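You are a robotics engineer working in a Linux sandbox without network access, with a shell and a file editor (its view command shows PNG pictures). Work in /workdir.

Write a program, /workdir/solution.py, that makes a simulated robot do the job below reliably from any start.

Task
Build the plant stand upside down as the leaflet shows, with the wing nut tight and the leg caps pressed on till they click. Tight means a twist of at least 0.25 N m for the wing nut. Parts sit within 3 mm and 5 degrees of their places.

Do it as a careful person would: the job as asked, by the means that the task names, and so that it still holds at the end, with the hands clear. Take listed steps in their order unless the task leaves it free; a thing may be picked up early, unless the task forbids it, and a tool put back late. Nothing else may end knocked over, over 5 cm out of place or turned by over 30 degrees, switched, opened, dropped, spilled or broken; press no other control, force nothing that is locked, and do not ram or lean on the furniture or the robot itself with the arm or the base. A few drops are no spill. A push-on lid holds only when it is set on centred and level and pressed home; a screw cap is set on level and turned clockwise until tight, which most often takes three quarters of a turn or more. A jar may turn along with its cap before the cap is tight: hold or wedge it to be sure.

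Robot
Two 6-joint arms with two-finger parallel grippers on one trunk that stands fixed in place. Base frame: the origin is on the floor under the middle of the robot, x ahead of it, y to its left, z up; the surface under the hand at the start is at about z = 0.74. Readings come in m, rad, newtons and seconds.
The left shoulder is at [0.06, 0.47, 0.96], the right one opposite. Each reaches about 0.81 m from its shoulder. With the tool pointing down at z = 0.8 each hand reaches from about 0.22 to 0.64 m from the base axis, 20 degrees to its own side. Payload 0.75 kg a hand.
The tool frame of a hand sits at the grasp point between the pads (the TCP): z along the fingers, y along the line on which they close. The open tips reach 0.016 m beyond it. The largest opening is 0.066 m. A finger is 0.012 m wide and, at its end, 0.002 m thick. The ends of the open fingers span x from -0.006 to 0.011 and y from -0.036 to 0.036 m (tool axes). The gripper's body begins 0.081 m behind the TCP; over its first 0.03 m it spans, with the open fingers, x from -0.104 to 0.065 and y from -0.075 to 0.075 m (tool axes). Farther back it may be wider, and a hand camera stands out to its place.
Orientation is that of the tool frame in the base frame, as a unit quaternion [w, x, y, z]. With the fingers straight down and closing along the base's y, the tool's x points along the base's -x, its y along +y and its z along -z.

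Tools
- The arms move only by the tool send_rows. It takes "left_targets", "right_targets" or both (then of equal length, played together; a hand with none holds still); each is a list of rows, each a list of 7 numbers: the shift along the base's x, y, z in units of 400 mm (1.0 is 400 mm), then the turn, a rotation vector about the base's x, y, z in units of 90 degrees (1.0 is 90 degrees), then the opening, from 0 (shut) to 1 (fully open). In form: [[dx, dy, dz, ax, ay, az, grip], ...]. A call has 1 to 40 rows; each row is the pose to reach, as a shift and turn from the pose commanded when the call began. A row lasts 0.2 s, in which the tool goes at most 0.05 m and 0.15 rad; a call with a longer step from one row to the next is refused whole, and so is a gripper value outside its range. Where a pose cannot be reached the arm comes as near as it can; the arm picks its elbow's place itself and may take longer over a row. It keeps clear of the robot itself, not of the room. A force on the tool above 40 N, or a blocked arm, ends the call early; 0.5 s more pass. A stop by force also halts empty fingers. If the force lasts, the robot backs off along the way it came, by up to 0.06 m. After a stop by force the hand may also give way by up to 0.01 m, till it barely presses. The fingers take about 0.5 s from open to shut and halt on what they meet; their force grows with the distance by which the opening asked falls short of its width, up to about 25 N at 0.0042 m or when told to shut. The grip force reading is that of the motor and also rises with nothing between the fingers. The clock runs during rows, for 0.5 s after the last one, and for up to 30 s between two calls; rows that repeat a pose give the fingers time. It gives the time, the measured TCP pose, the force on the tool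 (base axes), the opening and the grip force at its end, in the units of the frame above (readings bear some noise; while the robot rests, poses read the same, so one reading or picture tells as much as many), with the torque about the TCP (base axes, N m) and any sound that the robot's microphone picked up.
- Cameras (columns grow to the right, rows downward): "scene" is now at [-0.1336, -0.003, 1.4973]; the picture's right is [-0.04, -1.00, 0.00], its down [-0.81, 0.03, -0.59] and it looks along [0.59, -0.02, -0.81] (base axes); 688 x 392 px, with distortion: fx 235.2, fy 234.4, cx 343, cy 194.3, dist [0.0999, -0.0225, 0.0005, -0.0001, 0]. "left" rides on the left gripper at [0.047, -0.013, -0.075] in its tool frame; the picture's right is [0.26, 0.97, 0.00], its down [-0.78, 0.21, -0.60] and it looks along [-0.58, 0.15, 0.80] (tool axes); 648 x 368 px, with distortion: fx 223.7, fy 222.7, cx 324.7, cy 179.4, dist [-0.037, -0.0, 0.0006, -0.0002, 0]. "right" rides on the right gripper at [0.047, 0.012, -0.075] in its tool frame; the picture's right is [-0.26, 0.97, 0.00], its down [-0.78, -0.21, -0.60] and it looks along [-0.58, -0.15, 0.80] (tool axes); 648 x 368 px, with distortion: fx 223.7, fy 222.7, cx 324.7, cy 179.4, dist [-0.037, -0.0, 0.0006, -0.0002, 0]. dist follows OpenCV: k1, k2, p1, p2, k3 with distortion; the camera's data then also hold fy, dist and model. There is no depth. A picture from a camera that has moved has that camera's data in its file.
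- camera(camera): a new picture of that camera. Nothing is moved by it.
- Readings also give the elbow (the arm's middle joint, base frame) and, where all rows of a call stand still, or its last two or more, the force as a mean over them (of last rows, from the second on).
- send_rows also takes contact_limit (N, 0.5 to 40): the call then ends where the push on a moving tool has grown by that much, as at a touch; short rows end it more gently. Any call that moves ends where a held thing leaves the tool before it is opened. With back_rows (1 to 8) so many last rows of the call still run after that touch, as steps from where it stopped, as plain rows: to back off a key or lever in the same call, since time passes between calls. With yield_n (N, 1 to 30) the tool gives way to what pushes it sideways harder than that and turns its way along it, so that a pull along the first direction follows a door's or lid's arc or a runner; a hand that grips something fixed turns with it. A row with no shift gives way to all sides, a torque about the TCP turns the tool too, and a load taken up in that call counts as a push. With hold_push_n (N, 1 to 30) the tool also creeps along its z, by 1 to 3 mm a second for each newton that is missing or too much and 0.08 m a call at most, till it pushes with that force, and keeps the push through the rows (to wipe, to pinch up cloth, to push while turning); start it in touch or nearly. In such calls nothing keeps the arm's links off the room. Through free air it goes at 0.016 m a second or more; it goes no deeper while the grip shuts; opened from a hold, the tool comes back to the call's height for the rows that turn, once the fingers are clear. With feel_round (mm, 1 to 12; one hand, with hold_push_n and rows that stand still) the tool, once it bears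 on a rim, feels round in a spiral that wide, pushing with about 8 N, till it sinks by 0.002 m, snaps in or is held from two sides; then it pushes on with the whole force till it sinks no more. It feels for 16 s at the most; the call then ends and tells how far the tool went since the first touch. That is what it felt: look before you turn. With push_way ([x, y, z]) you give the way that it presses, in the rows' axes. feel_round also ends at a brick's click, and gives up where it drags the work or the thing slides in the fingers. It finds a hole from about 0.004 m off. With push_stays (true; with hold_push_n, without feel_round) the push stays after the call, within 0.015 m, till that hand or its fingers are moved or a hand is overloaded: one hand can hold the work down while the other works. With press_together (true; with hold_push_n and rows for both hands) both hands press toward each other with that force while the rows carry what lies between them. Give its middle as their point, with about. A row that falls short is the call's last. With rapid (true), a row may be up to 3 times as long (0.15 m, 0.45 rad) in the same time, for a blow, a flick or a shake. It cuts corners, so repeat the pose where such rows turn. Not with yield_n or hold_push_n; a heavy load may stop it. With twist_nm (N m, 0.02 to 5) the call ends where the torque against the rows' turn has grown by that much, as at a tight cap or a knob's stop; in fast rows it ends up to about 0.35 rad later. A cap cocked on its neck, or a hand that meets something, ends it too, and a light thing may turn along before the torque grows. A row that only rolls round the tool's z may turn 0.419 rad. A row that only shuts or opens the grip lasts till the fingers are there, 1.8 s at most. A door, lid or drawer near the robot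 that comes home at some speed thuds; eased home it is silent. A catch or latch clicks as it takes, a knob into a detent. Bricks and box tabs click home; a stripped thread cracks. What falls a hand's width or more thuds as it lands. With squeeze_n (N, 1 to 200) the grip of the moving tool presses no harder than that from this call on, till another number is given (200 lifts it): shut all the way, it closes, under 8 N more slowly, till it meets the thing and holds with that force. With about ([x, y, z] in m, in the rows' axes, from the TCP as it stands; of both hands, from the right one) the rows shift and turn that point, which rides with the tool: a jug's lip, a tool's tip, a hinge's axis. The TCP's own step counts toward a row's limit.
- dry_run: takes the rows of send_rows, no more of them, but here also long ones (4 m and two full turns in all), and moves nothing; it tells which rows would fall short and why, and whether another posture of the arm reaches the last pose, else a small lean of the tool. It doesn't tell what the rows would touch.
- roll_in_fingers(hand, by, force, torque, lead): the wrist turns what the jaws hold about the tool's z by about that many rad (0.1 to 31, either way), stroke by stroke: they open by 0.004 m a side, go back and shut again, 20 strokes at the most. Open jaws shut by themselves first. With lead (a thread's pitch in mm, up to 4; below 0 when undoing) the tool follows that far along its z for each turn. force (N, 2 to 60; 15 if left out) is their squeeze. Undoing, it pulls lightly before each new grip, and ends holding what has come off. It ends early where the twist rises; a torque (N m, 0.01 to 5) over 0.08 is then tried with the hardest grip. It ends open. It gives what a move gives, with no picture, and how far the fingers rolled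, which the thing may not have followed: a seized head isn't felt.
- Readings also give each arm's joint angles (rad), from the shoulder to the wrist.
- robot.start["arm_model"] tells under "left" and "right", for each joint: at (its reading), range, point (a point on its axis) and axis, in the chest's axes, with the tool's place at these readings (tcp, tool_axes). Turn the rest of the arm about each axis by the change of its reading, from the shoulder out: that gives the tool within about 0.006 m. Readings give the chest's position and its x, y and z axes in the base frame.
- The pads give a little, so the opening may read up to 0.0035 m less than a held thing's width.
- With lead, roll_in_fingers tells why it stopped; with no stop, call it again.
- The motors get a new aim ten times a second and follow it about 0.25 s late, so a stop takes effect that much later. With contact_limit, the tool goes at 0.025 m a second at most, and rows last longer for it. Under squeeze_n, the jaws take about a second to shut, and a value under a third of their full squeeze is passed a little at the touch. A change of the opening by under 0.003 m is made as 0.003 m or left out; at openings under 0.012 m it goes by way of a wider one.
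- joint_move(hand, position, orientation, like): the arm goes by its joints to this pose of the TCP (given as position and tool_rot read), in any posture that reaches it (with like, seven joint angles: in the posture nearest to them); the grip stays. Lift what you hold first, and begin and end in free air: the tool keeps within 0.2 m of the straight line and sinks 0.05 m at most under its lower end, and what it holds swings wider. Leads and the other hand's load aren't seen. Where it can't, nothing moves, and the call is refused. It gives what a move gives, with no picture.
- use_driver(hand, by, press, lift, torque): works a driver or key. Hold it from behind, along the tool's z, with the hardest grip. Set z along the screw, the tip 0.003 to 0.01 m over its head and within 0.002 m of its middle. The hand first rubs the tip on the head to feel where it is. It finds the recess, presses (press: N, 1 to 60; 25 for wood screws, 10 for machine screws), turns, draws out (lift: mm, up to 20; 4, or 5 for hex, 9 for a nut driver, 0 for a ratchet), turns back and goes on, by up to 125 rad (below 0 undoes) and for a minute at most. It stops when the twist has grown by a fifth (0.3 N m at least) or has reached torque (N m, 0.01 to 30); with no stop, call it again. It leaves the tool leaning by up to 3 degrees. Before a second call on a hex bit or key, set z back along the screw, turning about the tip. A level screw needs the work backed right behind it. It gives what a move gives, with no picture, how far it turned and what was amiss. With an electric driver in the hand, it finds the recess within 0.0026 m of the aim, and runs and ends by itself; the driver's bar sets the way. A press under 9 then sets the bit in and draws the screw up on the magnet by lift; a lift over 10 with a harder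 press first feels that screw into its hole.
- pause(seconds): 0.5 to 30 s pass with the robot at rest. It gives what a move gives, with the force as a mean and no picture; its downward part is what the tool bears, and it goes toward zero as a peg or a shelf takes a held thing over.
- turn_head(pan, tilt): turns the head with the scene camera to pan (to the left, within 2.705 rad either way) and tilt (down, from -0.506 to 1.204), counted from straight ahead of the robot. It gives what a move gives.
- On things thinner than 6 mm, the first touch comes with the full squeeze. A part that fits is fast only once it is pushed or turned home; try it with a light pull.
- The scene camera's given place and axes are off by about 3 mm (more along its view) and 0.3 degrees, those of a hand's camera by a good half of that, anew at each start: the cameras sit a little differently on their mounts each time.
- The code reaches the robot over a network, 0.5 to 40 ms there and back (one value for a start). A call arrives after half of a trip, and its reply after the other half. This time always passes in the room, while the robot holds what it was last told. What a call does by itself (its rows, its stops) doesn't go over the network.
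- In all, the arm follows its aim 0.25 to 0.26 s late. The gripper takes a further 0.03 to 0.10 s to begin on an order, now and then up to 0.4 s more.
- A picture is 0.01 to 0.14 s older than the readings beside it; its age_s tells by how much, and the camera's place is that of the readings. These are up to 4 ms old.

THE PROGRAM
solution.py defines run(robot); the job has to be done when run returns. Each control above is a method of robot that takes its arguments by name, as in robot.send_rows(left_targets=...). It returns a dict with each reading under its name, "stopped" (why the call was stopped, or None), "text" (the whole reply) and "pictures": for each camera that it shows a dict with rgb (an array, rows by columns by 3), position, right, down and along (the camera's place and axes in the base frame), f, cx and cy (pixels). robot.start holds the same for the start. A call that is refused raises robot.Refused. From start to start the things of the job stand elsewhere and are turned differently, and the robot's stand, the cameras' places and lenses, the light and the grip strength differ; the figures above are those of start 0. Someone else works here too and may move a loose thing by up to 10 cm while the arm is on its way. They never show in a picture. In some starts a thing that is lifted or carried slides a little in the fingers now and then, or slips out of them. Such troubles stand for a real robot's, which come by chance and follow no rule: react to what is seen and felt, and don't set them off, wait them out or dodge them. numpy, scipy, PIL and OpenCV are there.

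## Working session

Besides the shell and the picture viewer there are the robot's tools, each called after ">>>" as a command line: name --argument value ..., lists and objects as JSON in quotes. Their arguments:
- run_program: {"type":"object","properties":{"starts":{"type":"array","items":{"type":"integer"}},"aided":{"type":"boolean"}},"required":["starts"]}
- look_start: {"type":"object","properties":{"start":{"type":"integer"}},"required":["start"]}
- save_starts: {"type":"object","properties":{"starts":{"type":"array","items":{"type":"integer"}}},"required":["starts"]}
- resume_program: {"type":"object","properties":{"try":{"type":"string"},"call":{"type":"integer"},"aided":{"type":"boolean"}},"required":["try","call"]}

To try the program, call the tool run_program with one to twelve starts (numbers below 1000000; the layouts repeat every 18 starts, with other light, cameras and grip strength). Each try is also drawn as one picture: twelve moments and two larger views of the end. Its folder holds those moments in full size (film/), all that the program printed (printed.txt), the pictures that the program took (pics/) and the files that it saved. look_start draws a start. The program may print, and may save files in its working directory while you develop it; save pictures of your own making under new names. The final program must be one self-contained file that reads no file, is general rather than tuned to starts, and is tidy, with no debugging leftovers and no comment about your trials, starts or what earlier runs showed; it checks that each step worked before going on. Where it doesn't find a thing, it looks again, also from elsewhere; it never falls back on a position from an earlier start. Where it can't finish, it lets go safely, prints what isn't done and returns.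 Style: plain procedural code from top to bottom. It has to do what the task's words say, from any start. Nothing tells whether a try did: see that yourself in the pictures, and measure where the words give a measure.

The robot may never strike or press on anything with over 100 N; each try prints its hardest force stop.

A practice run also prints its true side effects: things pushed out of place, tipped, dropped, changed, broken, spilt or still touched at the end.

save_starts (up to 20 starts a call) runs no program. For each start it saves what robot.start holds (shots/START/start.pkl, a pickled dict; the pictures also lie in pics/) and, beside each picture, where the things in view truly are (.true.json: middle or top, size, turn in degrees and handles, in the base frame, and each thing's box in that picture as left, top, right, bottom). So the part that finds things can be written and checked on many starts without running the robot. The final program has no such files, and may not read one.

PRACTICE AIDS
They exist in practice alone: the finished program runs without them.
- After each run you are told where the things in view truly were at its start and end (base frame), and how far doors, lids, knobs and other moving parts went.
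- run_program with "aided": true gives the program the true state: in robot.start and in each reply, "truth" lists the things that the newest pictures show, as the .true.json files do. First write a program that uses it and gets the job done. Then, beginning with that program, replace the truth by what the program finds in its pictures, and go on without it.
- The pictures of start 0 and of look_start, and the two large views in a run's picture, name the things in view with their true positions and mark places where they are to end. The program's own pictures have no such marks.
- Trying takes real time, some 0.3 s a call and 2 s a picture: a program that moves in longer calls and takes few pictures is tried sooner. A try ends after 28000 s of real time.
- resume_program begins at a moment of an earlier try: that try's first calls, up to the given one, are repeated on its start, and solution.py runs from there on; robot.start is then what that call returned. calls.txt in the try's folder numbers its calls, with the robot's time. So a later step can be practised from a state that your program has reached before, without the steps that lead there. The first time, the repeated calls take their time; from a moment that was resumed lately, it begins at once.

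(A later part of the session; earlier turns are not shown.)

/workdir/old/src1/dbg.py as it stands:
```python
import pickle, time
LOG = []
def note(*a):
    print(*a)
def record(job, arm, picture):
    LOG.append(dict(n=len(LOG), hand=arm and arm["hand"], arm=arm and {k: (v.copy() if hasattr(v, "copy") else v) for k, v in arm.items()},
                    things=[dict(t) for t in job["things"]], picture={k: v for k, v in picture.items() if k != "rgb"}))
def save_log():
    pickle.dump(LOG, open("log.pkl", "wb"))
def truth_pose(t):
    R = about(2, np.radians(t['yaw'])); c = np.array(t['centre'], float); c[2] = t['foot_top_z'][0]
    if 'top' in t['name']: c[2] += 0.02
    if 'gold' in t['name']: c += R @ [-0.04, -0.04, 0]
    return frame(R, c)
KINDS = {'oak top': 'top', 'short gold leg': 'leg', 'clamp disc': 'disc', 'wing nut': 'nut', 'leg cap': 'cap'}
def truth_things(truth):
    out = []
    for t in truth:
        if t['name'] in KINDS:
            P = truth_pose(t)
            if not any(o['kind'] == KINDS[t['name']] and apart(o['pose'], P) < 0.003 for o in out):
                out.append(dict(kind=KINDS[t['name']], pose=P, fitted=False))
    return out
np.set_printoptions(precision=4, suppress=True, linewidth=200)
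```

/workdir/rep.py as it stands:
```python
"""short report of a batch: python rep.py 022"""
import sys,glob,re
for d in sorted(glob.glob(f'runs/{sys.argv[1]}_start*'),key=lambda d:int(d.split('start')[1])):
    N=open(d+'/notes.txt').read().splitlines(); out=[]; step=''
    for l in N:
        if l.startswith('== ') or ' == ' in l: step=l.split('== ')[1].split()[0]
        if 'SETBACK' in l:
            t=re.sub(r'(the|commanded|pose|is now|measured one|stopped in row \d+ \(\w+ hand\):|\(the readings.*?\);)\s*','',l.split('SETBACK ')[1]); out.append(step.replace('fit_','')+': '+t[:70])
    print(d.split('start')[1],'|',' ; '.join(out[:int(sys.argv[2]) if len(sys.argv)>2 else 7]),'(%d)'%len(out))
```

>>> run_program --starts '[72,73,75,76,77,78,79,80,81,82,83,84]' --aided true

```text
start 72: the program ran to its end; ended at 1367 s after 669 calls; force stops 0; side effects: none; picture: runs/022_start72/film.png
truly, at the start (base frame, m): oak top middle [0.486, -0.124, 0.764], turned 17.0 degrees; short gold leg middle [0.348, 0.148, 0.8], turned -111.0 degrees; short gold leg middle [0.325, -0.562, 0.8], turned 140.0 degrees; short gold leg middle [0.499, -0.385, 0.8], turned -90.0 degrees; short gold leg middle [0.495, 0.159, 0.8], turned -159.0 degrees; clamp disc middle [0.326, 0.296, 0.748], turned 9.0 degrees; leg cap middle [0.295, -0.368, 0.75], turned -114.0 degrees; leg cap middle [0.266, -0.261, 0.75], turned -3.0 degrees; leg cap middle [0.315, -0.306, 0.75], turned 44.0 degrees; leg cap middle [0.626, -0.364, 0.75], turned 89.0 degrees; wing nut middle [0.502, 0.375, 0.753], turned -33.0 degrees
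truly, at the end (base frame, m): oak top middle [0.353, -0.012, 0.764], turned 4.0 degrees; short gold leg middle [0.407, 0.049, 0.82], turned -176.0 degrees; short gold leg middle [0.414, -0.065, 0.82], turned 94.0 degrees; short gold leg middle [0.301, -0.072, 0.82], turned 4.0 degrees; short gold leg middle [0.293, 0.041, 0.82], turned -86.0 degrees; clamp disc middle [0.354, -0.011, 0.771], turned -33.0 degrees; leg cap middle [0.457, -0.102, 0.876], turned -176.0 degrees; leg cap middle [0.25, 0.078, 0.876], turned 2.0 degrees; leg cap middle [0.444, 0.091, 0.876], turned 3.0 degrees; leg cap middle [0.269, -0.15, 0.75], turned -157.0 degrees; wing nut middle [0.353, -0.012, 0.791], turned 151.0 degrees; stop pin middle [0.32, 0.89, 0.77], turned -90.0 degrees; stop pin middle [0.37, 0.89, 0.77], turned -90.0 degrees; stop pin middle [0.42, 0.89, 0.77], turned -90.0 degrees; stop pin middle [0.32, 0.94, 0.77], turned -90.0 degrees; pin holder middle [0.37, 0.915, 0.751], turned -90.0 degrees
Stopped, because the cap cannot be reached. Not done: a cap.
8 setbacks

start 73: the program ran to its end; ended at 1632 s after 856 calls; force stops 0; side effects: none; picture: runs/022_start73/film.png
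truly, at the start (base frame, m): oak top middle [0.465, -0.134, 0.764], turned 177.0 degrees; short gold leg middle [0.388, 0.083, 0.8], turned -83.0 degrees; short gold leg middle [0.398, -0.399, 0.8], turned -109.0 degrees; short gold leg middle [0.479, -0.608, 0.8], turned -116.0 degrees; short gold leg middle [0.588, 0.099, 0.8], turned -42.0 degrees; clamp disc middle [0.53, 0.287, 0.748], turned 69.0 degrees; leg cap middle [0.38, -0.495, 0.75], turned -80.0 degrees; leg cap middle [0.54, -0.321, 0.75], turned -76.0 degrees; leg cap middle [0.337, -0.554, 0.75], turned -172.0 degrees; leg cap middle [0.549, -0.405, 0.75], turned -96.0 degrees; wing nut middle [0.375, 0.218, 0.753], turned 81.0 degrees; leaflet middle [0.794, -0.037, 0.873], turned -95.0 degrees
truly, at the end (base frame, m): oak top middle [0.366, 0.004, 0.764], turned 179.0 degrees; short gold leg middle [0.425, 0.059, 0.82], turned 178.0 degrees; short gold leg middle [0.307, -0.052, 0.82], turned -2.0 degrees; short gold leg middle [0.422, -0.054, 0.82], turned 88.0 degrees; short gold leg middle [0.311, 0.062, 0.82], turned -92.0 degrees; clamp disc middle [0.365, 0.005, 0.771], turned 29.0 degrees; leg cap middle [0.46, -0.095, 0.876], turned -92.0 degrees; leg cap middle [0.272, 0.103, 0.876], turned -92.0 degrees; leg cap middle [0.266, -0.091, 0.876], turned -92.0 degrees; leg cap middle [0.466, 0.098, 0.876], turned -1.0 degrees; wing nut middle [0.366, 0.004, 0.791], turned -21.0 degrees; stop pin middle [0.37, 0.84, 0.77], turned -90.0 degrees; stop pin middle [0.42, 0.84, 0.77], turned -90.0 degrees; stop pin middle [0.37, 0.89, 0.77], turned -90.0 degrees; stop pin middle [0.47, 0.84, 0.77], turned -90.0 degrees; pin holder middle [0.42, 0.865, 0.751], turned -90.0 degrees
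The stand is built.
6 setbacks

start 75: the program ran to its end; ended at 1365 s after 712 calls; force stops 0; side effects: none; picture: runs/022_start75/film.png
truly, at the start (base frame, m): oak top middle [0.479, -0.057, 0.764], turned -9.0 degrees; short gold leg middle [0.395, 0.19, 0.8], turned -162.0 degrees; short gold leg middle [0.411, -0.323, 0.8], turned 91.0 degrees; short gold leg middle [0.612, -0.35, 0.8], turned 96.0 degrees; short gold leg middle [0.544, 0.24, 0.8], turned -74.0 degrees; clamp disc middle [0.365, 0.326, 0.748], turned -5.0 degrees; leg cap middle [0.552, -0.472, 0.75], turned -105.0 degrees; leg cap middle [0.567, -0.241, 0.75], turned -141.0 degrees; leg cap middle [0.39, -0.445, 0.75], turned 80.0 degrees; leg cap middle [0.439, -0.404, 0.75], turned -156.0 degrees; wing nut middle [0.717, 0.327, 0.753], turned -14.0 degrees
truly, at the end (base frame, m): oak top middle [0.387, 0.032, 0.764], turned -8.0 degrees; short gold leg middle [0.452, 0.079, 0.82], turned 172.0 degrees; short gold leg middle [0.435, -0.033, 0.82], turned 82.0 degrees; short gold leg middle [0.323, -0.017, 0.82], turned -8.0 degrees; short gold leg middle [0.339, 0.096, 0.82], turned -98.0 degrees; clamp disc middle [0.387, 0.031, 0.771], turned -37.0 degrees; leg cap middle [0.278, -0.051, 0.876], turned -7.0 degrees; leg cap middle [0.305, 0.141, 0.876], turned 172.0 degrees; leg cap middle [0.469, -0.078, 0.876], turned -99.0 degrees; leg cap middle [0.497, 0.113, 0.876], turned -99.0 degrees; wing nut middle [0.387, 0.032, 0.791], turned 113.0 degrees; stop pin middle [0.37, 0.89, 0.77], turned -90.0 degrees; stop pin middle [0.42, 0.89, 0.77], turned -90.0 degrees; stop pin middle [0.47, 0.89, 0.77], turned -90.0 degrees; stop pin middle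 [0.37, 0.94, 0.77], turned -90.0 degrees; pin holder middle [0.42, 0.915, 0.751], turned -90.0 degrees
The stand is built.
1 setbacks

start 76: the program ran to its end; ended at 1279 s after 657 calls; force stops 0; side effects: none; picture: runs/022_start76/film.png
truly, at the start (base frame, m): oak top middle [0.472, -0.12, 0.764], turned -176.0 degrees; short gold leg middle [0.452, 0.123, 0.8], turned 69.0 degrees; short gold leg middle [0.379, -0.534, 0.8], turned -146.0 degrees; short gold leg middle [0.459, -0.352, 0.8], turned 9.0 degrees; short gold leg middle [0.606, 0.108, 0.8], turned -51.0 degrees; clamp disc middle [0.446, 0.305, 0.748], turned 112.0 degrees; leg cap middle [0.561, -0.356, 0.75], turned -160.0 degrees; leg cap middle [0.314, -0.207, 0.75], turned -95.0 degrees; leg cap middle [0.545, -0.469, 0.75], turned -144.0 degrees; leg cap middle [0.315, -0.061, 0.75], turned -174.0 degrees; wing nut middle [0.601, 0.28, 0.753], turned -119.0 degrees
truly, at the end (base frame, m): oak top middle [0.369, -0.01, 0.764], turned -175.0 degrees; short gold leg middle [0.421, 0.051, 0.82], turned -176.0 degrees; short gold leg middle [0.429, -0.063, 0.82], turned 94.0 degrees; short gold leg middle [0.317, -0.071, 0.82], turned 5.0 degrees; short gold leg middle [0.308, 0.042, 0.82], turned -86.0 degrees; clamp disc middle [0.368, -0.01, 0.771], turned 72.0 degrees; leg cap middle [0.28, -0.114, 0.876], turned -85.0 degrees; leg cap middle [0.265, 0.08, 0.876], turned -86.0 degrees; leg cap middle [0.472, -0.1, 0.876], turned -176.0 degrees; leg cap middle [0.458, 0.094, 0.876], turned -176.0 degrees; wing nut middle [0.369, -0.01, 0.791], turned -49.0 degrees; stop pin middle [0.37, 0.89, 0.77], turned -90.0 degrees; stop pin middle [0.42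, 0.89, 0.77], turned -90.0 degrees; stop pin middle [0.47, 0.89, 0.77], turned -90.0 degrees; stop pin middle [0.37, 0.94, 0.77], turned -90.0 degrees; pin holder middle [0.42, 0.915, 0.751], turned -90.0 degrees
The stand is built.
1 setbacks

start 77: the program ran to its end; ended at 1406 s after 783 calls; force stops 0; side effects: none; picture: runs/022_start77/film.png
truly, at the start (base frame, m): oak top middle [0.41, 0.075, 0.764], turned -90.0 degrees; short gold leg middle [0.34, 0.26, 0.8], turned -87.0 degrees; short gold leg middle [0.335, -0.165, 0.8], turned -16.0 degrees; short gold leg middle [0.491, -0.155, 0.8], turned 92.0 degrees; short gold leg middle [0.515, 0.294, 0.8], turned 113.0 degrees; clamp disc middle [0.365, 0.561, 0.748], turned -106.0 degrees; leg cap middle [0.558, -0.327, 0.75], turned 116.0 degrees; leg cap middle [0.37, -0.303, 0.75], turned 82.0 degrees; leg cap middle [0.33, -0.259, 0.75], turned -170.0 degrees; leg cap middle [0.315, -0.394, 0.75], turned 27.0 degrees; wing nut middle [0.247, 0.464, 0.753], turned -98.0 degrees; leaflet middle [0.703, 0.037, 0.873], turned -91.0 degrees
truly, at the end (base frame, m): oak top middle [0.358, 0.023, 0.764], turned -91.0 degrees; short gold leg middle [0.415, 0.079, 0.82], turned 178.0 degrees; short gold leg middle [0.413, -0.035, 0.82], turned 89.0 degrees; short gold leg middle [0.3, -0.032, 0.82], turned -1.0 degrees; short gold leg middle [0.301, 0.082, 0.82], turned -91.0 degrees; clamp disc middle [0.358, 0.023, 0.771], turned -176.0 degrees; leg cap middle [0.259, -0.071, 0.876], turned 179.0 degrees; leg cap middle [0.452, -0.076, 0.876], turned 89.0 degrees; leg cap middle [0.262, 0.123, 0.876], turned 179.0 degrees; leg cap middle [0.456, 0.118, 0.876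], turned 89.0 degrees; wing nut middle [0.358, 0.023, 0.791], turned -55.0 degrees
The stand is built.
5 setbacks

start 78: the program ran to its end; ended at 670 s after 325 calls; force stops 0; side effects: none; picture: runs/022_start78/film.png
truly, at the start (base frame, m): oak top middle [0.39, 0.008, 0.764], turned -90.0 degrees; short gold leg middle [0.28, 0.255, 0.8], turned -73.0 degrees; short gold leg middle [0.468, -0.33, 0.8], turned -94.0 degrees; short gold leg middle [0.31, -0.211, 0.8], turned 86.0 degrees; short gold leg middle [0.451, 0.251, 0.8], turned -6.0 degrees; clamp disc middle [0.246, 0.493, 0.748], turned 127.0 degrees; leg cap middle [0.267, -0.369, 0.75], turned 103.0 degrees; leg cap middle [0.218, 0.023, 0.75], turned -28.0 degrees; leg cap middle [0.457, -0.192, 0.75], turned 78.0 degrees; leg cap middle [0.403, -0.431, 0.75], turned -77.0 degrees; wing nut middle [0.395, 0.372, 0.753], turned 44.0 degrees; leaflet middle [0.691, -0.081, 0.873], turned -92.0 degrees
truly, at the end (base frame, m): oak top middle [0.39, 0.008, 0.764], turned -90.0 degrees; short gold leg middle [0.447, 0.065, 0.82], turned 180.0 degrees; short gold leg middle [0.333, -0.049, 0.82], turned 0.0 degrees; short gold leg middle [0.447, -0.05, 0.82], turned 90.0 degrees; short gold leg middle [0.334, 0.064, 0.82], turned -90.0 degrees; clamp disc middle [0.39, 0.008, 0.771], turned 90.0 degrees; leg cap middle [0.267, -0.369, 0.75], turned 103.0 degrees; leg cap middle [0.218, 0.023, 0.75], turned -28.0 degrees; leg cap middle [0.454, 0.568, 0.75], turned -167.0 degrees; leg cap middle [0.403, -0.431, 0.75], turned -77.0 degrees; wing nut middle [0.428, 0.345, 0.753], turned -90.0 degrees
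Stopped, because the nut cannot be reached. Not done: the wing nut, a cap, a cap, a cap, a cap.
8 setbacks

start 79: the program ran to its end; ended at 1963 s after 1134 calls; force stops 0; side effects: none; picture: runs/022_start79/film.png
truly, at the start (base frame, m): oak top middle [0.449, 0.046, 0.764], turned -35.0 degrees; short gold leg middle [0.322, 0.329, 0.8], turned -180.0 degrees; short gold leg middle [0.437, -0.227, 0.8], turned 112.0 degrees; short gold leg middle [0.595, -0.377, 0.8], turned -133.0 degrees; short gold leg middle [0.589, 0.457, 0.8], turned 48.0 degrees; clamp disc middle [0.368, 0.46, 0.748], turned 174.0 degrees; leg cap middle [0.532, -0.163, 0.75], turned 40.0 degrees; leg cap middle [0.632, -0.171, 0.75], turned 24.0 degrees; leg cap middle [0.289, -0.492, 0.75], turned -129.0 degrees; wing nut middle [0.489, 0.246, 0.753], turned -7.0 degrees
truly, at the end (base frame, m): oak top middle [0.36, -0.001, 0.764], turned -19.0 degrees; short gold leg middle [0.322, 0.329, 0.8], turned -180.0 degrees; short gold leg middle [0.437, -0.227, 0.8], turned 112.0 degrees; short gold leg middle [0.595, -0.377, 0.8], turned -133.0 degrees; short gold leg middle [0.589, 0.457, 0.8], turned 48.0 degrees; clamp disc middle [0.368, 0.46, 0.748], turned 174.0 degrees; leg cap middle [0.532, -0.163, 0.75], turned 40.0 degrees; leg cap middle [0.632, -0.171, 0.75], turned 24.0 degrees; leg cap middle [0.289, -0.492, 0.75], turned -129.0 degrees; leg cap middle [0.55, -0.277, 0.75], turned -20.0 degrees; wing nut middle [0.489, 0.246, 0.753], turned -7.0 degrees
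Stopped, because the top does not stay in its place. Not done: placing the top, gathering the legs, sharing out the caps, a leg, a leg, a leg, a leg, the disc, the wing nut, a cap, a cap, a cap, a cap.
8 setbacks

start 80: the program ran to its end; ended at 1334 s after 714 calls; force stops 0; side effects: none; picture: runs/022_start80/film.png
truly, at the start (base frame, m): oak top middle [0.4, 0.032, 0.764], turned -86.0 degrees; short gold leg middle [0.37, 0.254, 0.8], turned 33.0 degrees; short gold leg middle [0.414, -0.216, 0.8], turned -101.0 degrees; short gold leg middle [0.572, -0.235, 0.8], turned 123.0 degrees; short gold leg middle [0.528, 0.258, 0.8], turned -126.0 degrees; clamp disc middle [0.377, 0.47, 0.748], turned -121.0 degrees; leg cap middle [0.301, -0.179, 0.75], turned 169.0 degrees; leg cap middle [0.328, -0.321, 0.75], turned -158.0 degrees; leg cap middle [0.423, -0.348, 0.75], turned 67.0 degrees; leg cap middle [0.302, -0.46, 0.75], turned -63.0 degrees; wing nut middle [0.509, 0.378, 0.753], turned -30.0 degrees; leaflet middle [0.758, 0.002, 0.873], turned -93.0 degrees
truly, at the end (base frame, m): oak top middle [0.365, -0.01, 0.764], turned -87.0 degrees; short gold leg middle [0.419, 0.051, 0.82], turned -176.0 degrees; short gold leg middle [0.425, -0.064, 0.82], turned 93.0 degrees; short gold leg middle [0.312, -0.07, 0.82], turned 4.0 degrees; short gold leg middle [0.306, 0.043, 0.82], turned -87.0 degrees; clamp disc middle [0.365, -0.009, 0.771], turned 176.0 degrees; leg cap middle [0.263, 0.081, 0.876], turned 94.0 degrees; leg cap middle [0.456, 0.094, 0.876], turned -177.0 degrees; leg cap middle [0.275, -0.112, 0.876], turned -176.0 degrees; leg cap middle [0.468, -0.101, 0.876], turned -86.0 degrees; wing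 nut middle [0.365, -0.01, 0.791], turned 107.0 degrees
The stand is built.
3 setbacks

start 81: the program ran to its end; ended at 1346 s after 704 calls; force stops 1, the hardest at 46 N; side effects: none; picture: runs/022_start81/film.png
truly, at the start (base frame, m): oak top middle [0.451, -0.098, 0.764], turned -94.0 degrees; short gold leg middle [0.328, 0.13, 0.8], turned -148.0 degrees; short gold leg middle [0.313, -0.325, 0.8], turned -144.0 degrees; short gold leg middle [0.518, -0.378, 0.8], turned 164.0 degrees; short gold leg middle [0.511, 0.128, 0.8], turned 11.0 degrees; clamp disc middle [0.337, 0.39, 0.748], turned -99.0 degrees; leg cap middle [0.398, -0.435, 0.75], turned 133.0 degrees; leg cap middle [0.46, -0.506, 0.75], turned 82.0 degrees; leg cap middle [0.417, -0.372, 0.75], turned -78.0 degrees; leg cap middle [0.28, -0.485, 0.75], turned -58.0 degrees; wing nut middle [0.516, 0.228, 0.753], turned 117.0 degrees; leaflet middle [0.721, -0.117, 0.873], turned -93.0 degrees
truly, at the end (base frame, m): oak top middle [0.372, -0.004, 0.764], turned -94.0 degrees; short gold leg middle [0.433, 0.049, 0.82], turned 176.0 degrees; short gold leg middle [0.424, -0.064, 0.82], turned 86.0 degrees; short gold leg middle [0.312, -0.056, 0.82], turned -4.0 degrees; short gold leg middle [0.319, 0.058, 0.82], turned -94.0 degrees; clamp disc middle [0.372, -0.003, 0.771], turned -147.0 degrees; leg cap middle [0.282, 0.1, 0.876], turned 176.0 degrees; leg cap middle [0.269, -0.093, 0.876], turned 176.0 degrees; leg cap middle [0.475, 0.087, 0.876], turned -4.0 degrees; leg cap middle [0.461, -0.107, 0.876], turned -4.0 degrees; wing nut middle [0.372, -0.004, 0.791], turned -56.0 degrees; stop pin middle [0.27, 0.89, 0.77], turned -90.0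 degrees; stop pin middle [0.32, 0.89, 0.77], turned -90.0 degrees; stop pin middle [0.37, 0.89, 0.77], turned -90.0 degrees; pin holder middle [0.32, 0.915, 0.751], turned -90.0 degrees; stop pin middle [0.27, 0.94, 0.77], turned -90.0 degrees
The stand is built.
1 setbacks

start 82: the program ran to its end; ended at 1337 s after 714 calls; force stops 0; side effects: none; picture: runs/022_start82/film.png
truly, at the start (base frame, m): oak top middle [0.474, -0.06, 0.764], turned 77.0 degrees; short gold leg middle [0.39, 0.202, 0.8], turned -91.0 degrees; short gold leg middle [0.43, -0.307, 0.8], turned 21.0 degrees; short gold leg middle [0.689, -0.444, 0.8], turned -111.0 degrees; short gold leg middle [0.688, 0.243, 0.8], turned -127.0 degrees; clamp disc middle [0.518, 0.369, 0.748], turned -136.0 degrees; leg cap middle [0.559, -0.284, 0.75], turned 70.0 degrees; leg cap middle [0.504, -0.483, 0.75], turned 176.0 degrees; leg cap middle [0.619, -0.248, 0.75], turned 94.0 degrees; leg cap middle [0.369, -0.44, 0.75], turned -63.0 degrees; wing nut middle [0.545, 0.256, 0.753], turned -111.0 degrees
truly, at the end (base frame, m): oak top middle [0.391, 0.035, 0.764], turned 78.0 degrees; short gold leg middle [0.46, 0.078, 0.82], turned 167.0 degrees; short gold leg middle [0.435, -0.033, 0.82], turned 78.0 degrees; short gold leg middle [0.324, -0.009, 0.82], turned -12.0 degrees; short gold leg middle [0.349, 0.103, 0.82], turned -102.0 degrees; clamp disc middle [0.392, 0.035, 0.771], turned 166.0 degrees; leg cap middle [0.318, 0.15, 0.876], turned 167.0 degrees; leg cap middle [0.276, -0.039, 0.876], turned -102.0 degrees; leg cap middle [0.507, 0.108, 0.876], turned 167.0 degrees; leg cap middle [0.465, -0.081, 0.876], turned -12.0 degrees;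 wing nut middle [0.391, 0.035, 0.791], turned 158.0 degrees; stop pin middle [0.37, 0.89, 0.77], turned -90.0 degrees; stop pin middle [0.42, 0.89, 0.77], turned -90.0 degrees; stop pin middle [0.47, 0.89, 0.77], turned -90.0 degrees; stop pin middle [0.37, 0.94, 0.77], turned -90.0 degrees; pin holder middle [0.42, 0.915, 0.751], turned -90.0 degrees
The stand is built.
0 setbacks

start 83: the program ran to its end; ended at 1252 s after 625 calls; force stops 0; side effects: none; picture: runs/022_start83/film.png
truly, at the start (base frame, m): oak top middle [0.479, -0.01, 0.764], turned -90.0 degrees; short gold leg middle [0.362, 0.199, 0.8], turned 156.0 degrees; short gold leg middle [0.394, -0.225, 0.8], turned -24.0 degrees; short gold leg middle [0.36, -0.536, 0.8], turned 121.0 degrees; short gold leg middle [0.508, 0.251, 0.8], turned -171.0 degrees; clamp disc middle [0.42, 0.443, 0.748], turned -140.0 degrees; leg cap middle [0.612, -0.435, 0.75], turned 177.0 degrees; leg cap middle [0.644, -0.245, 0.75], turned 8.0 degrees; leg cap middle [0.399, -0.431, 0.75], turned -63.0 degrees; leg cap middle [0.296, -0.398, 0.75], turned 114.0 degrees; wing nut middle [0.626, 0.337, 0.753], turned -31.0 degrees
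truly, at the end (base frame, m): oak top middle [0.358, -0.007, 0.764], turned -88.0 degrees; short gold leg middle [0.414, 0.052, 0.82], turned -178.0 degrees; short gold leg middle [0.304, -0.066, 0.82], turned 2.0 degrees; short gold leg middle [0.417, -0.061, 0.82], turned 92.0 degrees; short gold leg middle [0.3, 0.048, 0.82], turned -88.0 degrees; clamp disc middle [0.358, -0.007, 0.771], turned 154.0 degrees; leg cap middle [0.265, -0.107, 0.876], turned -88.0 degrees; leg cap middle [0.452, 0.094, 0.876], turned 2.0 degrees; leg cap middle [0.459, -0.1, 0.876], turned -88.0 degrees; leg cap middle [0.259, 0.086, 0.876], turned 92.0 degrees; wing nut middle [0.358, -0.007, 0.791], turned 122.0 degrees; stop pin middle [0.32, 0.94, 0.77], turned -90.0 degrees; stop pin middle [0.37, 0.94, 0.77], turned -90.0 degrees; stop pin middle [0.42, 0.94, 0.77], turned -90.0 degrees
The stand is built.
1 setbacks

start 84: the program ran to its end; ended at 1226 s after 631 calls; force stops 0; side effects: none; picture: runs/022_start84/film.png
truly, at the start (base frame, m): oak top middle [0.537, 0.084, 0.764], turned -100.0 degrees; short gold leg middle [0.388, 0.396, 0.8], turned -109.0 degrees; short gold leg middle [0.408, -0.193, 0.8], turned 125.0 degrees; short gold leg middle [0.677, -0.224, 0.8], turned 171.0 degrees; short gold leg middle [0.618, 0.3, 0.8], turned -76.0 degrees; clamp disc middle [0.464, 0.568, 0.748], turned -85.0 degrees; leg cap middle [0.476, -0.374, 0.75], turned 114.0 degrees; leg cap middle [0.453, -0.423, 0.75], turned 95.0 degrees; leg cap middle [0.511, -0.247, 0.75], turned -79.0 degrees; leg cap middle [0.511, -0.291, 0.75], turned -74.0 degrees; wing nut middle [0.618, 0.428, 0.753], turned 71.0 degrees
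truly, at the end (base frame, m): oak top middle [0.394, 0.038, 0.764], turned -101.0 degrees; short gold leg middle [0.461, 0.083, 0.82], turned 169.0 degrees; short gold leg middle [0.439, -0.029, 0.82], turned 79.0 degrees; short gold leg middle [0.327, -0.007, 0.82], turned -11.0 degrees; short gold leg middle [0.349, 0.105, 0.82], turned -100.0 degrees; clamp disc middle [0.393, 0.038, 0.771], turned -163.0 degrees; leg cap middle [0.28, -0.039, 0.876], turned 169.0 degrees; leg cap middle [0.47, -0.076, 0.876], turned 79.0 degrees; leg cap middle [0.508, 0.115, 0.876], turned -101.0 degrees; leg cap middle [0.316, 0.152, 0.876], turned -11.0 degrees; wing nut middle [0.394, 0.038, 0.791], turned 153.0 degrees
The stand is built.
0 setbacks
```

```bash
cd /workdir && python rep.py 022 6; f(){ grep -v -E "calib|mount|^== |found" runs/022_start$1/notes.txt | cut -c1-130; }; echo "## 79"; f 79 | head -16; echo "## 78"; f 78 | grep -E "site|reloc|drag|tip"; echo "## 72"; f 72 | grep -E "site|reloc|drag|tip"; cat runs/022_start*/notes.txt | grep -E "^  watch" | awk '{print $2, ($6<0.55?"low":"ok")}' | sort | uniq -c
```

```text
72 | cap: cap does not sit well in fingers call 651 ; cap: right arm was stopped: held thing left tool; call 654 ; cap: cap cannot be reached call 668 ; cap: cap cannot be reached call 668 ; cap: cap cannot be reached call 668 ; cap: cap cannot be reached call 668 (8)
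73 | gather_legs: cap is not where it was call 107 ; gather_legs: cap has been moved call 152 ; share_caps: leg has been moved call 239 ; leg: right arm was stopped: held thing left tool; call 388 ; nut: nut has slipped call 532 ; cap: cap cannot be lined up with its place call 785 (6)
75 | share_caps: cap is not where it was call 93 (1)
76 | place_top: cap needs anor grasp call 73 (1)
77 | share_caps: cap has been moved call 73 ; leg: leg cannot be lined up with its place call 269 ; leg: leg is not where it was call 279 ; leg: leg cannot be lined up with its place call 412 ; nut: nut has slipped call 515 (5)
78 | nut: left arm was stopped: held thing left tool; call 266 ; nut: nut cannot be reached call 324 ; nut: nut cannot be reached call 324 ; nut: nut cannot be reached call 324 ; nut: nut cannot be reached call 324 ; nut: nut cannot be reached call 324 (8)
79 | place_top: top does not stay in its place call 219 ; place_top: top does not stay in its place call 355 ; place_top: top does not stay in its place call 481 ; place_top: top does not stay in its place call 608 ; place_top: top does not stay in its place call 736 ; place_top: top does not stay in its place call 864 (8)
80 | disc: left arm was stopped: held thing left tool; call 344 ; nut: nut has slipped call 411 ; cap: cap is not where it was call 626 (3)
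81 | share_caps: cap has been moved call 137 (1)
82 |  (0)
83 | place_top: top is not where it was call 59 (1)
84 |  (0)
## 79
site [0.36 0.  ] 2 0.545 now 0.654 []
 took left top [0.447 0.049 0.76 ] lean 0.0 op 0.0091 [ 0.4 -0.   0.3] call 82
  slid 1 3.0 steps 6 lag [-2.7 -8.6  7.9 -3.1  2.9  0.6] [ 4.5 -4.6 -0.1]
  hold top 23 0.31 [  0.8  -0.4  -2.9  17.5  57.5 -30.3]
site [0.36 0.  ] 2 0.545 now inf []
 took left top [0.363 0.    0.76 ] lean 0.01 op 0.0091 [-0.2 -0.1 -1.3] call 98
  slid 1 2.1 steps 3 lag [-6.3  2.9 -7.  -6.  -1.3 -0.5] [0.1 3.6 0.6]
  hold top 26 0.35 [  0.5  -0.2  -1.2  11.   47.2 -36.8]
site [0.36 0.  ] 2 0.545 now inf []
 took left top [0.362 0.002 0.76 ] lean 0.0 op 0.0091 [-0.3  0.   0. ] call 111
  slid 1 2.5 steps 3 lag [-6.7  2.2 -5.6 -8.4  3.1 -5.7] [-2.4  4.5 -5.8]
  hold top 25 0.33 [ -0.4   0.7  -1.1  20.7  28.8 -33.5]
site [0.36 0.  ] 2 0.545 now inf []
 took left top [0.361 0.003 0.76 ] lean 0.0 op 0.0091 [ 0.1 -0.3  1.1] call 124
  slid 1 1.5 steps 3 lag [-5.1  2.5 -4.3 -2.2 -1.6 -0. ] [ 3.4 -2.9  0.4]
  hold top 25 0.33 [ -0.1   0.4  -1.6  18.2  41.8 -37.3]
## 78
 relocate right cap to [0.334 0.023 0.76 ]
 relocate left cap to [0.456 0.344 0.74 ]
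 relocate left cap to [0.456 0.484 0.74 ]
 tip left nut to [0.433 0.344 0.745]
 relocate left cap to [0.456 0.568 0.74 ]
## 72
site [ 0.36 -0.01] 2 0.552 now inf ['leg']
 relocate left leg to [0.419 0.323 0.74 ]
site [ 0.36 -0.01] 2 0.552 now inf []
 relocate right cap to [ 0.301 -0.     0.76 ]
 relocate right cap to [ 0.348 -0.071  0.76 ]
 relocate left cap to [0.316 0.204 0.74 ]
 relocate left cap to [0.4   0.372 0.74 ]
      3 cap low
      3 cap ok
      1 leg low
      9 leg ok
     14 nut ok
```

```bash
cd /workdir && f(){ grep -v -E "calib|mount|^== |found" runs/022_start$1/notes.txt | cut -c1-120; }; for s in 73 77 80; do echo "## $s"; f $s | grep -B4 -A2 "nut has slipped"; done; echo "## 72"; f 72 | grep -B4 -A4 "not sit well"; echo "## 78"; grep -B3 -A12 "left the tool" runs/022_start78/notes.txt | cut -c1-110 | grep -v "^==" | head -16
```

```text
## 73
  hold nut 78 0.81 [  0.4   0.4  -2.7  -4.3  -1.5 384.3]
  aligned 5 [-0.1 -0.2 -0.9 -0.9 -2.1  0. ] call 526
  sink 0:11.8 0:11.8 3:11.6
  pull 0.4 op 0.0032
SETBACK the nut has slipped call 532
  below 86 0.61 [  -0.1   -1.1   -2.4  -92.1   24.3 -192.5]
  nut 108 0.84 [-0.6 -0.3  7.9]   nut 109 0.85 [-0.7 -0.3  8. ] q5 -0.34 op 0.0171 2.89/0.05/17.1 
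## 77
TEXT left hand out of reach, approached as far as the arm can: row 1 (row 1: the arm would meet the robot's body; short 
 took left nut [0.249 0.462 0.74 ] lean 0.01 op 0.0178 [-0.7 -3.6 -1.7] call 506
 bring left nut cost 0.67 torque 5.4 r 0.538
  hold nut 28 0.85 [  0.7  -0.2  -3.8   1.9   0.5 -11.8]
SETBACK the nut has slipped call 515
  below 119 0.84 [  1.9  -0.4  -7.4 -15.   -5.1 -12.7]
  nut 112 0.88 [ 0.4  0.3 10. ]   nut 125 0.93 [ 0.2  0.1 10.3] q5 -2.6 op 0.0173 2.89/0.06/15.4 
## 80
  aligned 2 [-0.4  0.4  0.5  1.3 -0.2  0. ] call 401
  sink 0:12.8 0:12.4 3:12.3
  pull 3.0 op 0.0155
  hold nut 87 0.85 [ -0.4   0.   -6.3  -1.7  -0.7 341.4]
SETBACK the nut has slipped call 411
  below 88 0.64 [   3.2    0.1  -14.2 -115.8  -48.8  243.5]
  nut 120 0.91 [ 0.6  0.5 10.2]   nut 119 0.89 [ 0.5  0.7 10.8] q5 0.06 op 0.0175 2.89/0.08/15.3 
## 72
  hold cap 35 0.61 [-0.2  0.3  0.1 -1.9  1.5  3.8]
  aligned 1 [-0.6  0.2  0.1 -1.8  2.6  4.6] call 646
  sink 0:14.3 0:13.8 3:13.8 6:13.7
  hold cap 27 0.47 [ 0.2  0.8 -0.1  0.7  4.  -2.1]
SETBACK the cap does not sit well in the fingers call 651
TEXT stopped in row 27 (right hand): the held thing left the tool; the commanded pose is now the measured one
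SETBACK the right arm was stopped: stopped in row 27 (right hand): the held thing left the tool; the commanded pose is n
  below 35 0.36 [   0.9   -0.9   -3.2   -9.3   49.8 -163. ]
SETBACK the cap cannot be reached call 668
## 78
 took left nut [0.398 0.372 0.74 ] lean 0.0 op 0.0178 [-0.1 -0.1 -1.7] call 262
 bring left nut cost 0.7 torque 5.7 r 0.569
TEXT stopped in row 6 (left hand): the held thing left the tool; the commanded pose is now the measured one
SETBACK the left arm was stopped: stopped in row 6 (left hand): the held thing left the tool; the commanded po
  below 38 0.27 [  4.9  -3.1 -29.2  98.5  -8.1   2.9]
  found nut [0.411 0.356 0.754] 22 tilt 1.97 106 0.91
 relocate left cap to [0.456 0.484 0.74 ]
 took left cap [0.455 0.344 0.74 ] lean 0.0 op 0.0221 [ 0.5  0.5 -0.3] call 278
 tip left nut to [0.433 0.344 0.745]
 took left nut [0.413 0.354 0.754] lean 0.84 op 0.05 [ 0.1 -0.7 -0.6] call 295
  found nut [0.443 0.356 0.698] -88 tilt 0.16 98 0.75
 relocate left cap to [0.456 0.568 0.74 ]
 took left cap [0.456 0.485 0.74 ] lean 0.0 op 0.0221 [0.4 0.  0. ] call 314
SETBACK the nut cannot be reached call 324
```

```bash
cd /workdir; ls; wc -l src/*.py; cat build.py; cat ed.py
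```

```text
X.pkl
a1.py
a2.py
a3.py
a4.py
a5.py
a6.py
a7.py
build.py
c1.py
c2.py
c3.py
c4.py
d1.pkl
d2.pkl
ds.py
e1.py
e2.py
e3.py
e4.py
e5.py
e6.py
ed.py
exp_common.py
fake.py
fing.pkl
kin.py
lay.py
lib.py
models.py
mont.py
off.py
old
pics
plan.py
plot.py
rep.py
runs
shots
solution.py
src
start0
sv.py
t1.py
t10.py
t11.py
t12.py
t13.py
t14.py
t15.py
t16.py
t17.py
t18.py
t19.py
t2.py
t20.py
t21.py
t22.py
t23.py
t3.py
t4.py
t5.py
t6.py
t6b.py
t7.py
t8.py
t9.py
v
vis.py
    44 src/dbg.py
   158 src/p1_geometry.py
   209 src/p2_models.py
   185 src/p3_vision.py
   169 src/p4_motion.py
   151 src/p5_ways.py
   121 src/p6_look.py
   270 src/p7_survey.py
   408 src/p8_handle.py
   560 src/p9_build.py
    29 src/xlook.py
     8 src/xrun.py
  2312 total
import sys,glob
main=sys.argv[1] if len(sys.argv)>1 else None
parts=sorted(glob.glob('/workdir/src/p*.py'))
txt=''.join(open(p).read() for p in parts)
if main=='final':
    txt=''.join(l for l in txt.splitlines(True) if not l.rstrip().endswith('#D'))
else:
    txt+=open('/workdir/src/dbg.py').read()
    open('/workdir/lib.py','w').write(txt)
    for m in sys.argv[1:]: txt+=open(f'/workdir/src/{m}.py').read()
open('/workdir/solution.py','w').write(txt)
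compile(txt,'solution.py','exec')
def sub(p,old,new,cnt=1):
    s=open(p).read(); assert old in s,(p,old[:60]); open(p,'w').write(s.replace(old,new,cnt))
def between(p,a,b,new):
    s=open(p).read(); i=s.index(a); j=s.index(b,i) if b else len(s); open(p,'w').write(s[:i]+new+s[j:])
P1,P2,P3,P4,P5,P6,P7,P8,P9=['src/'+n+'.py' for n in('p1_geometry','p2_models','p3_vision','p4_motion','p5_ways','p6_look','p7_survey','p8_handle','p9_build')]
```

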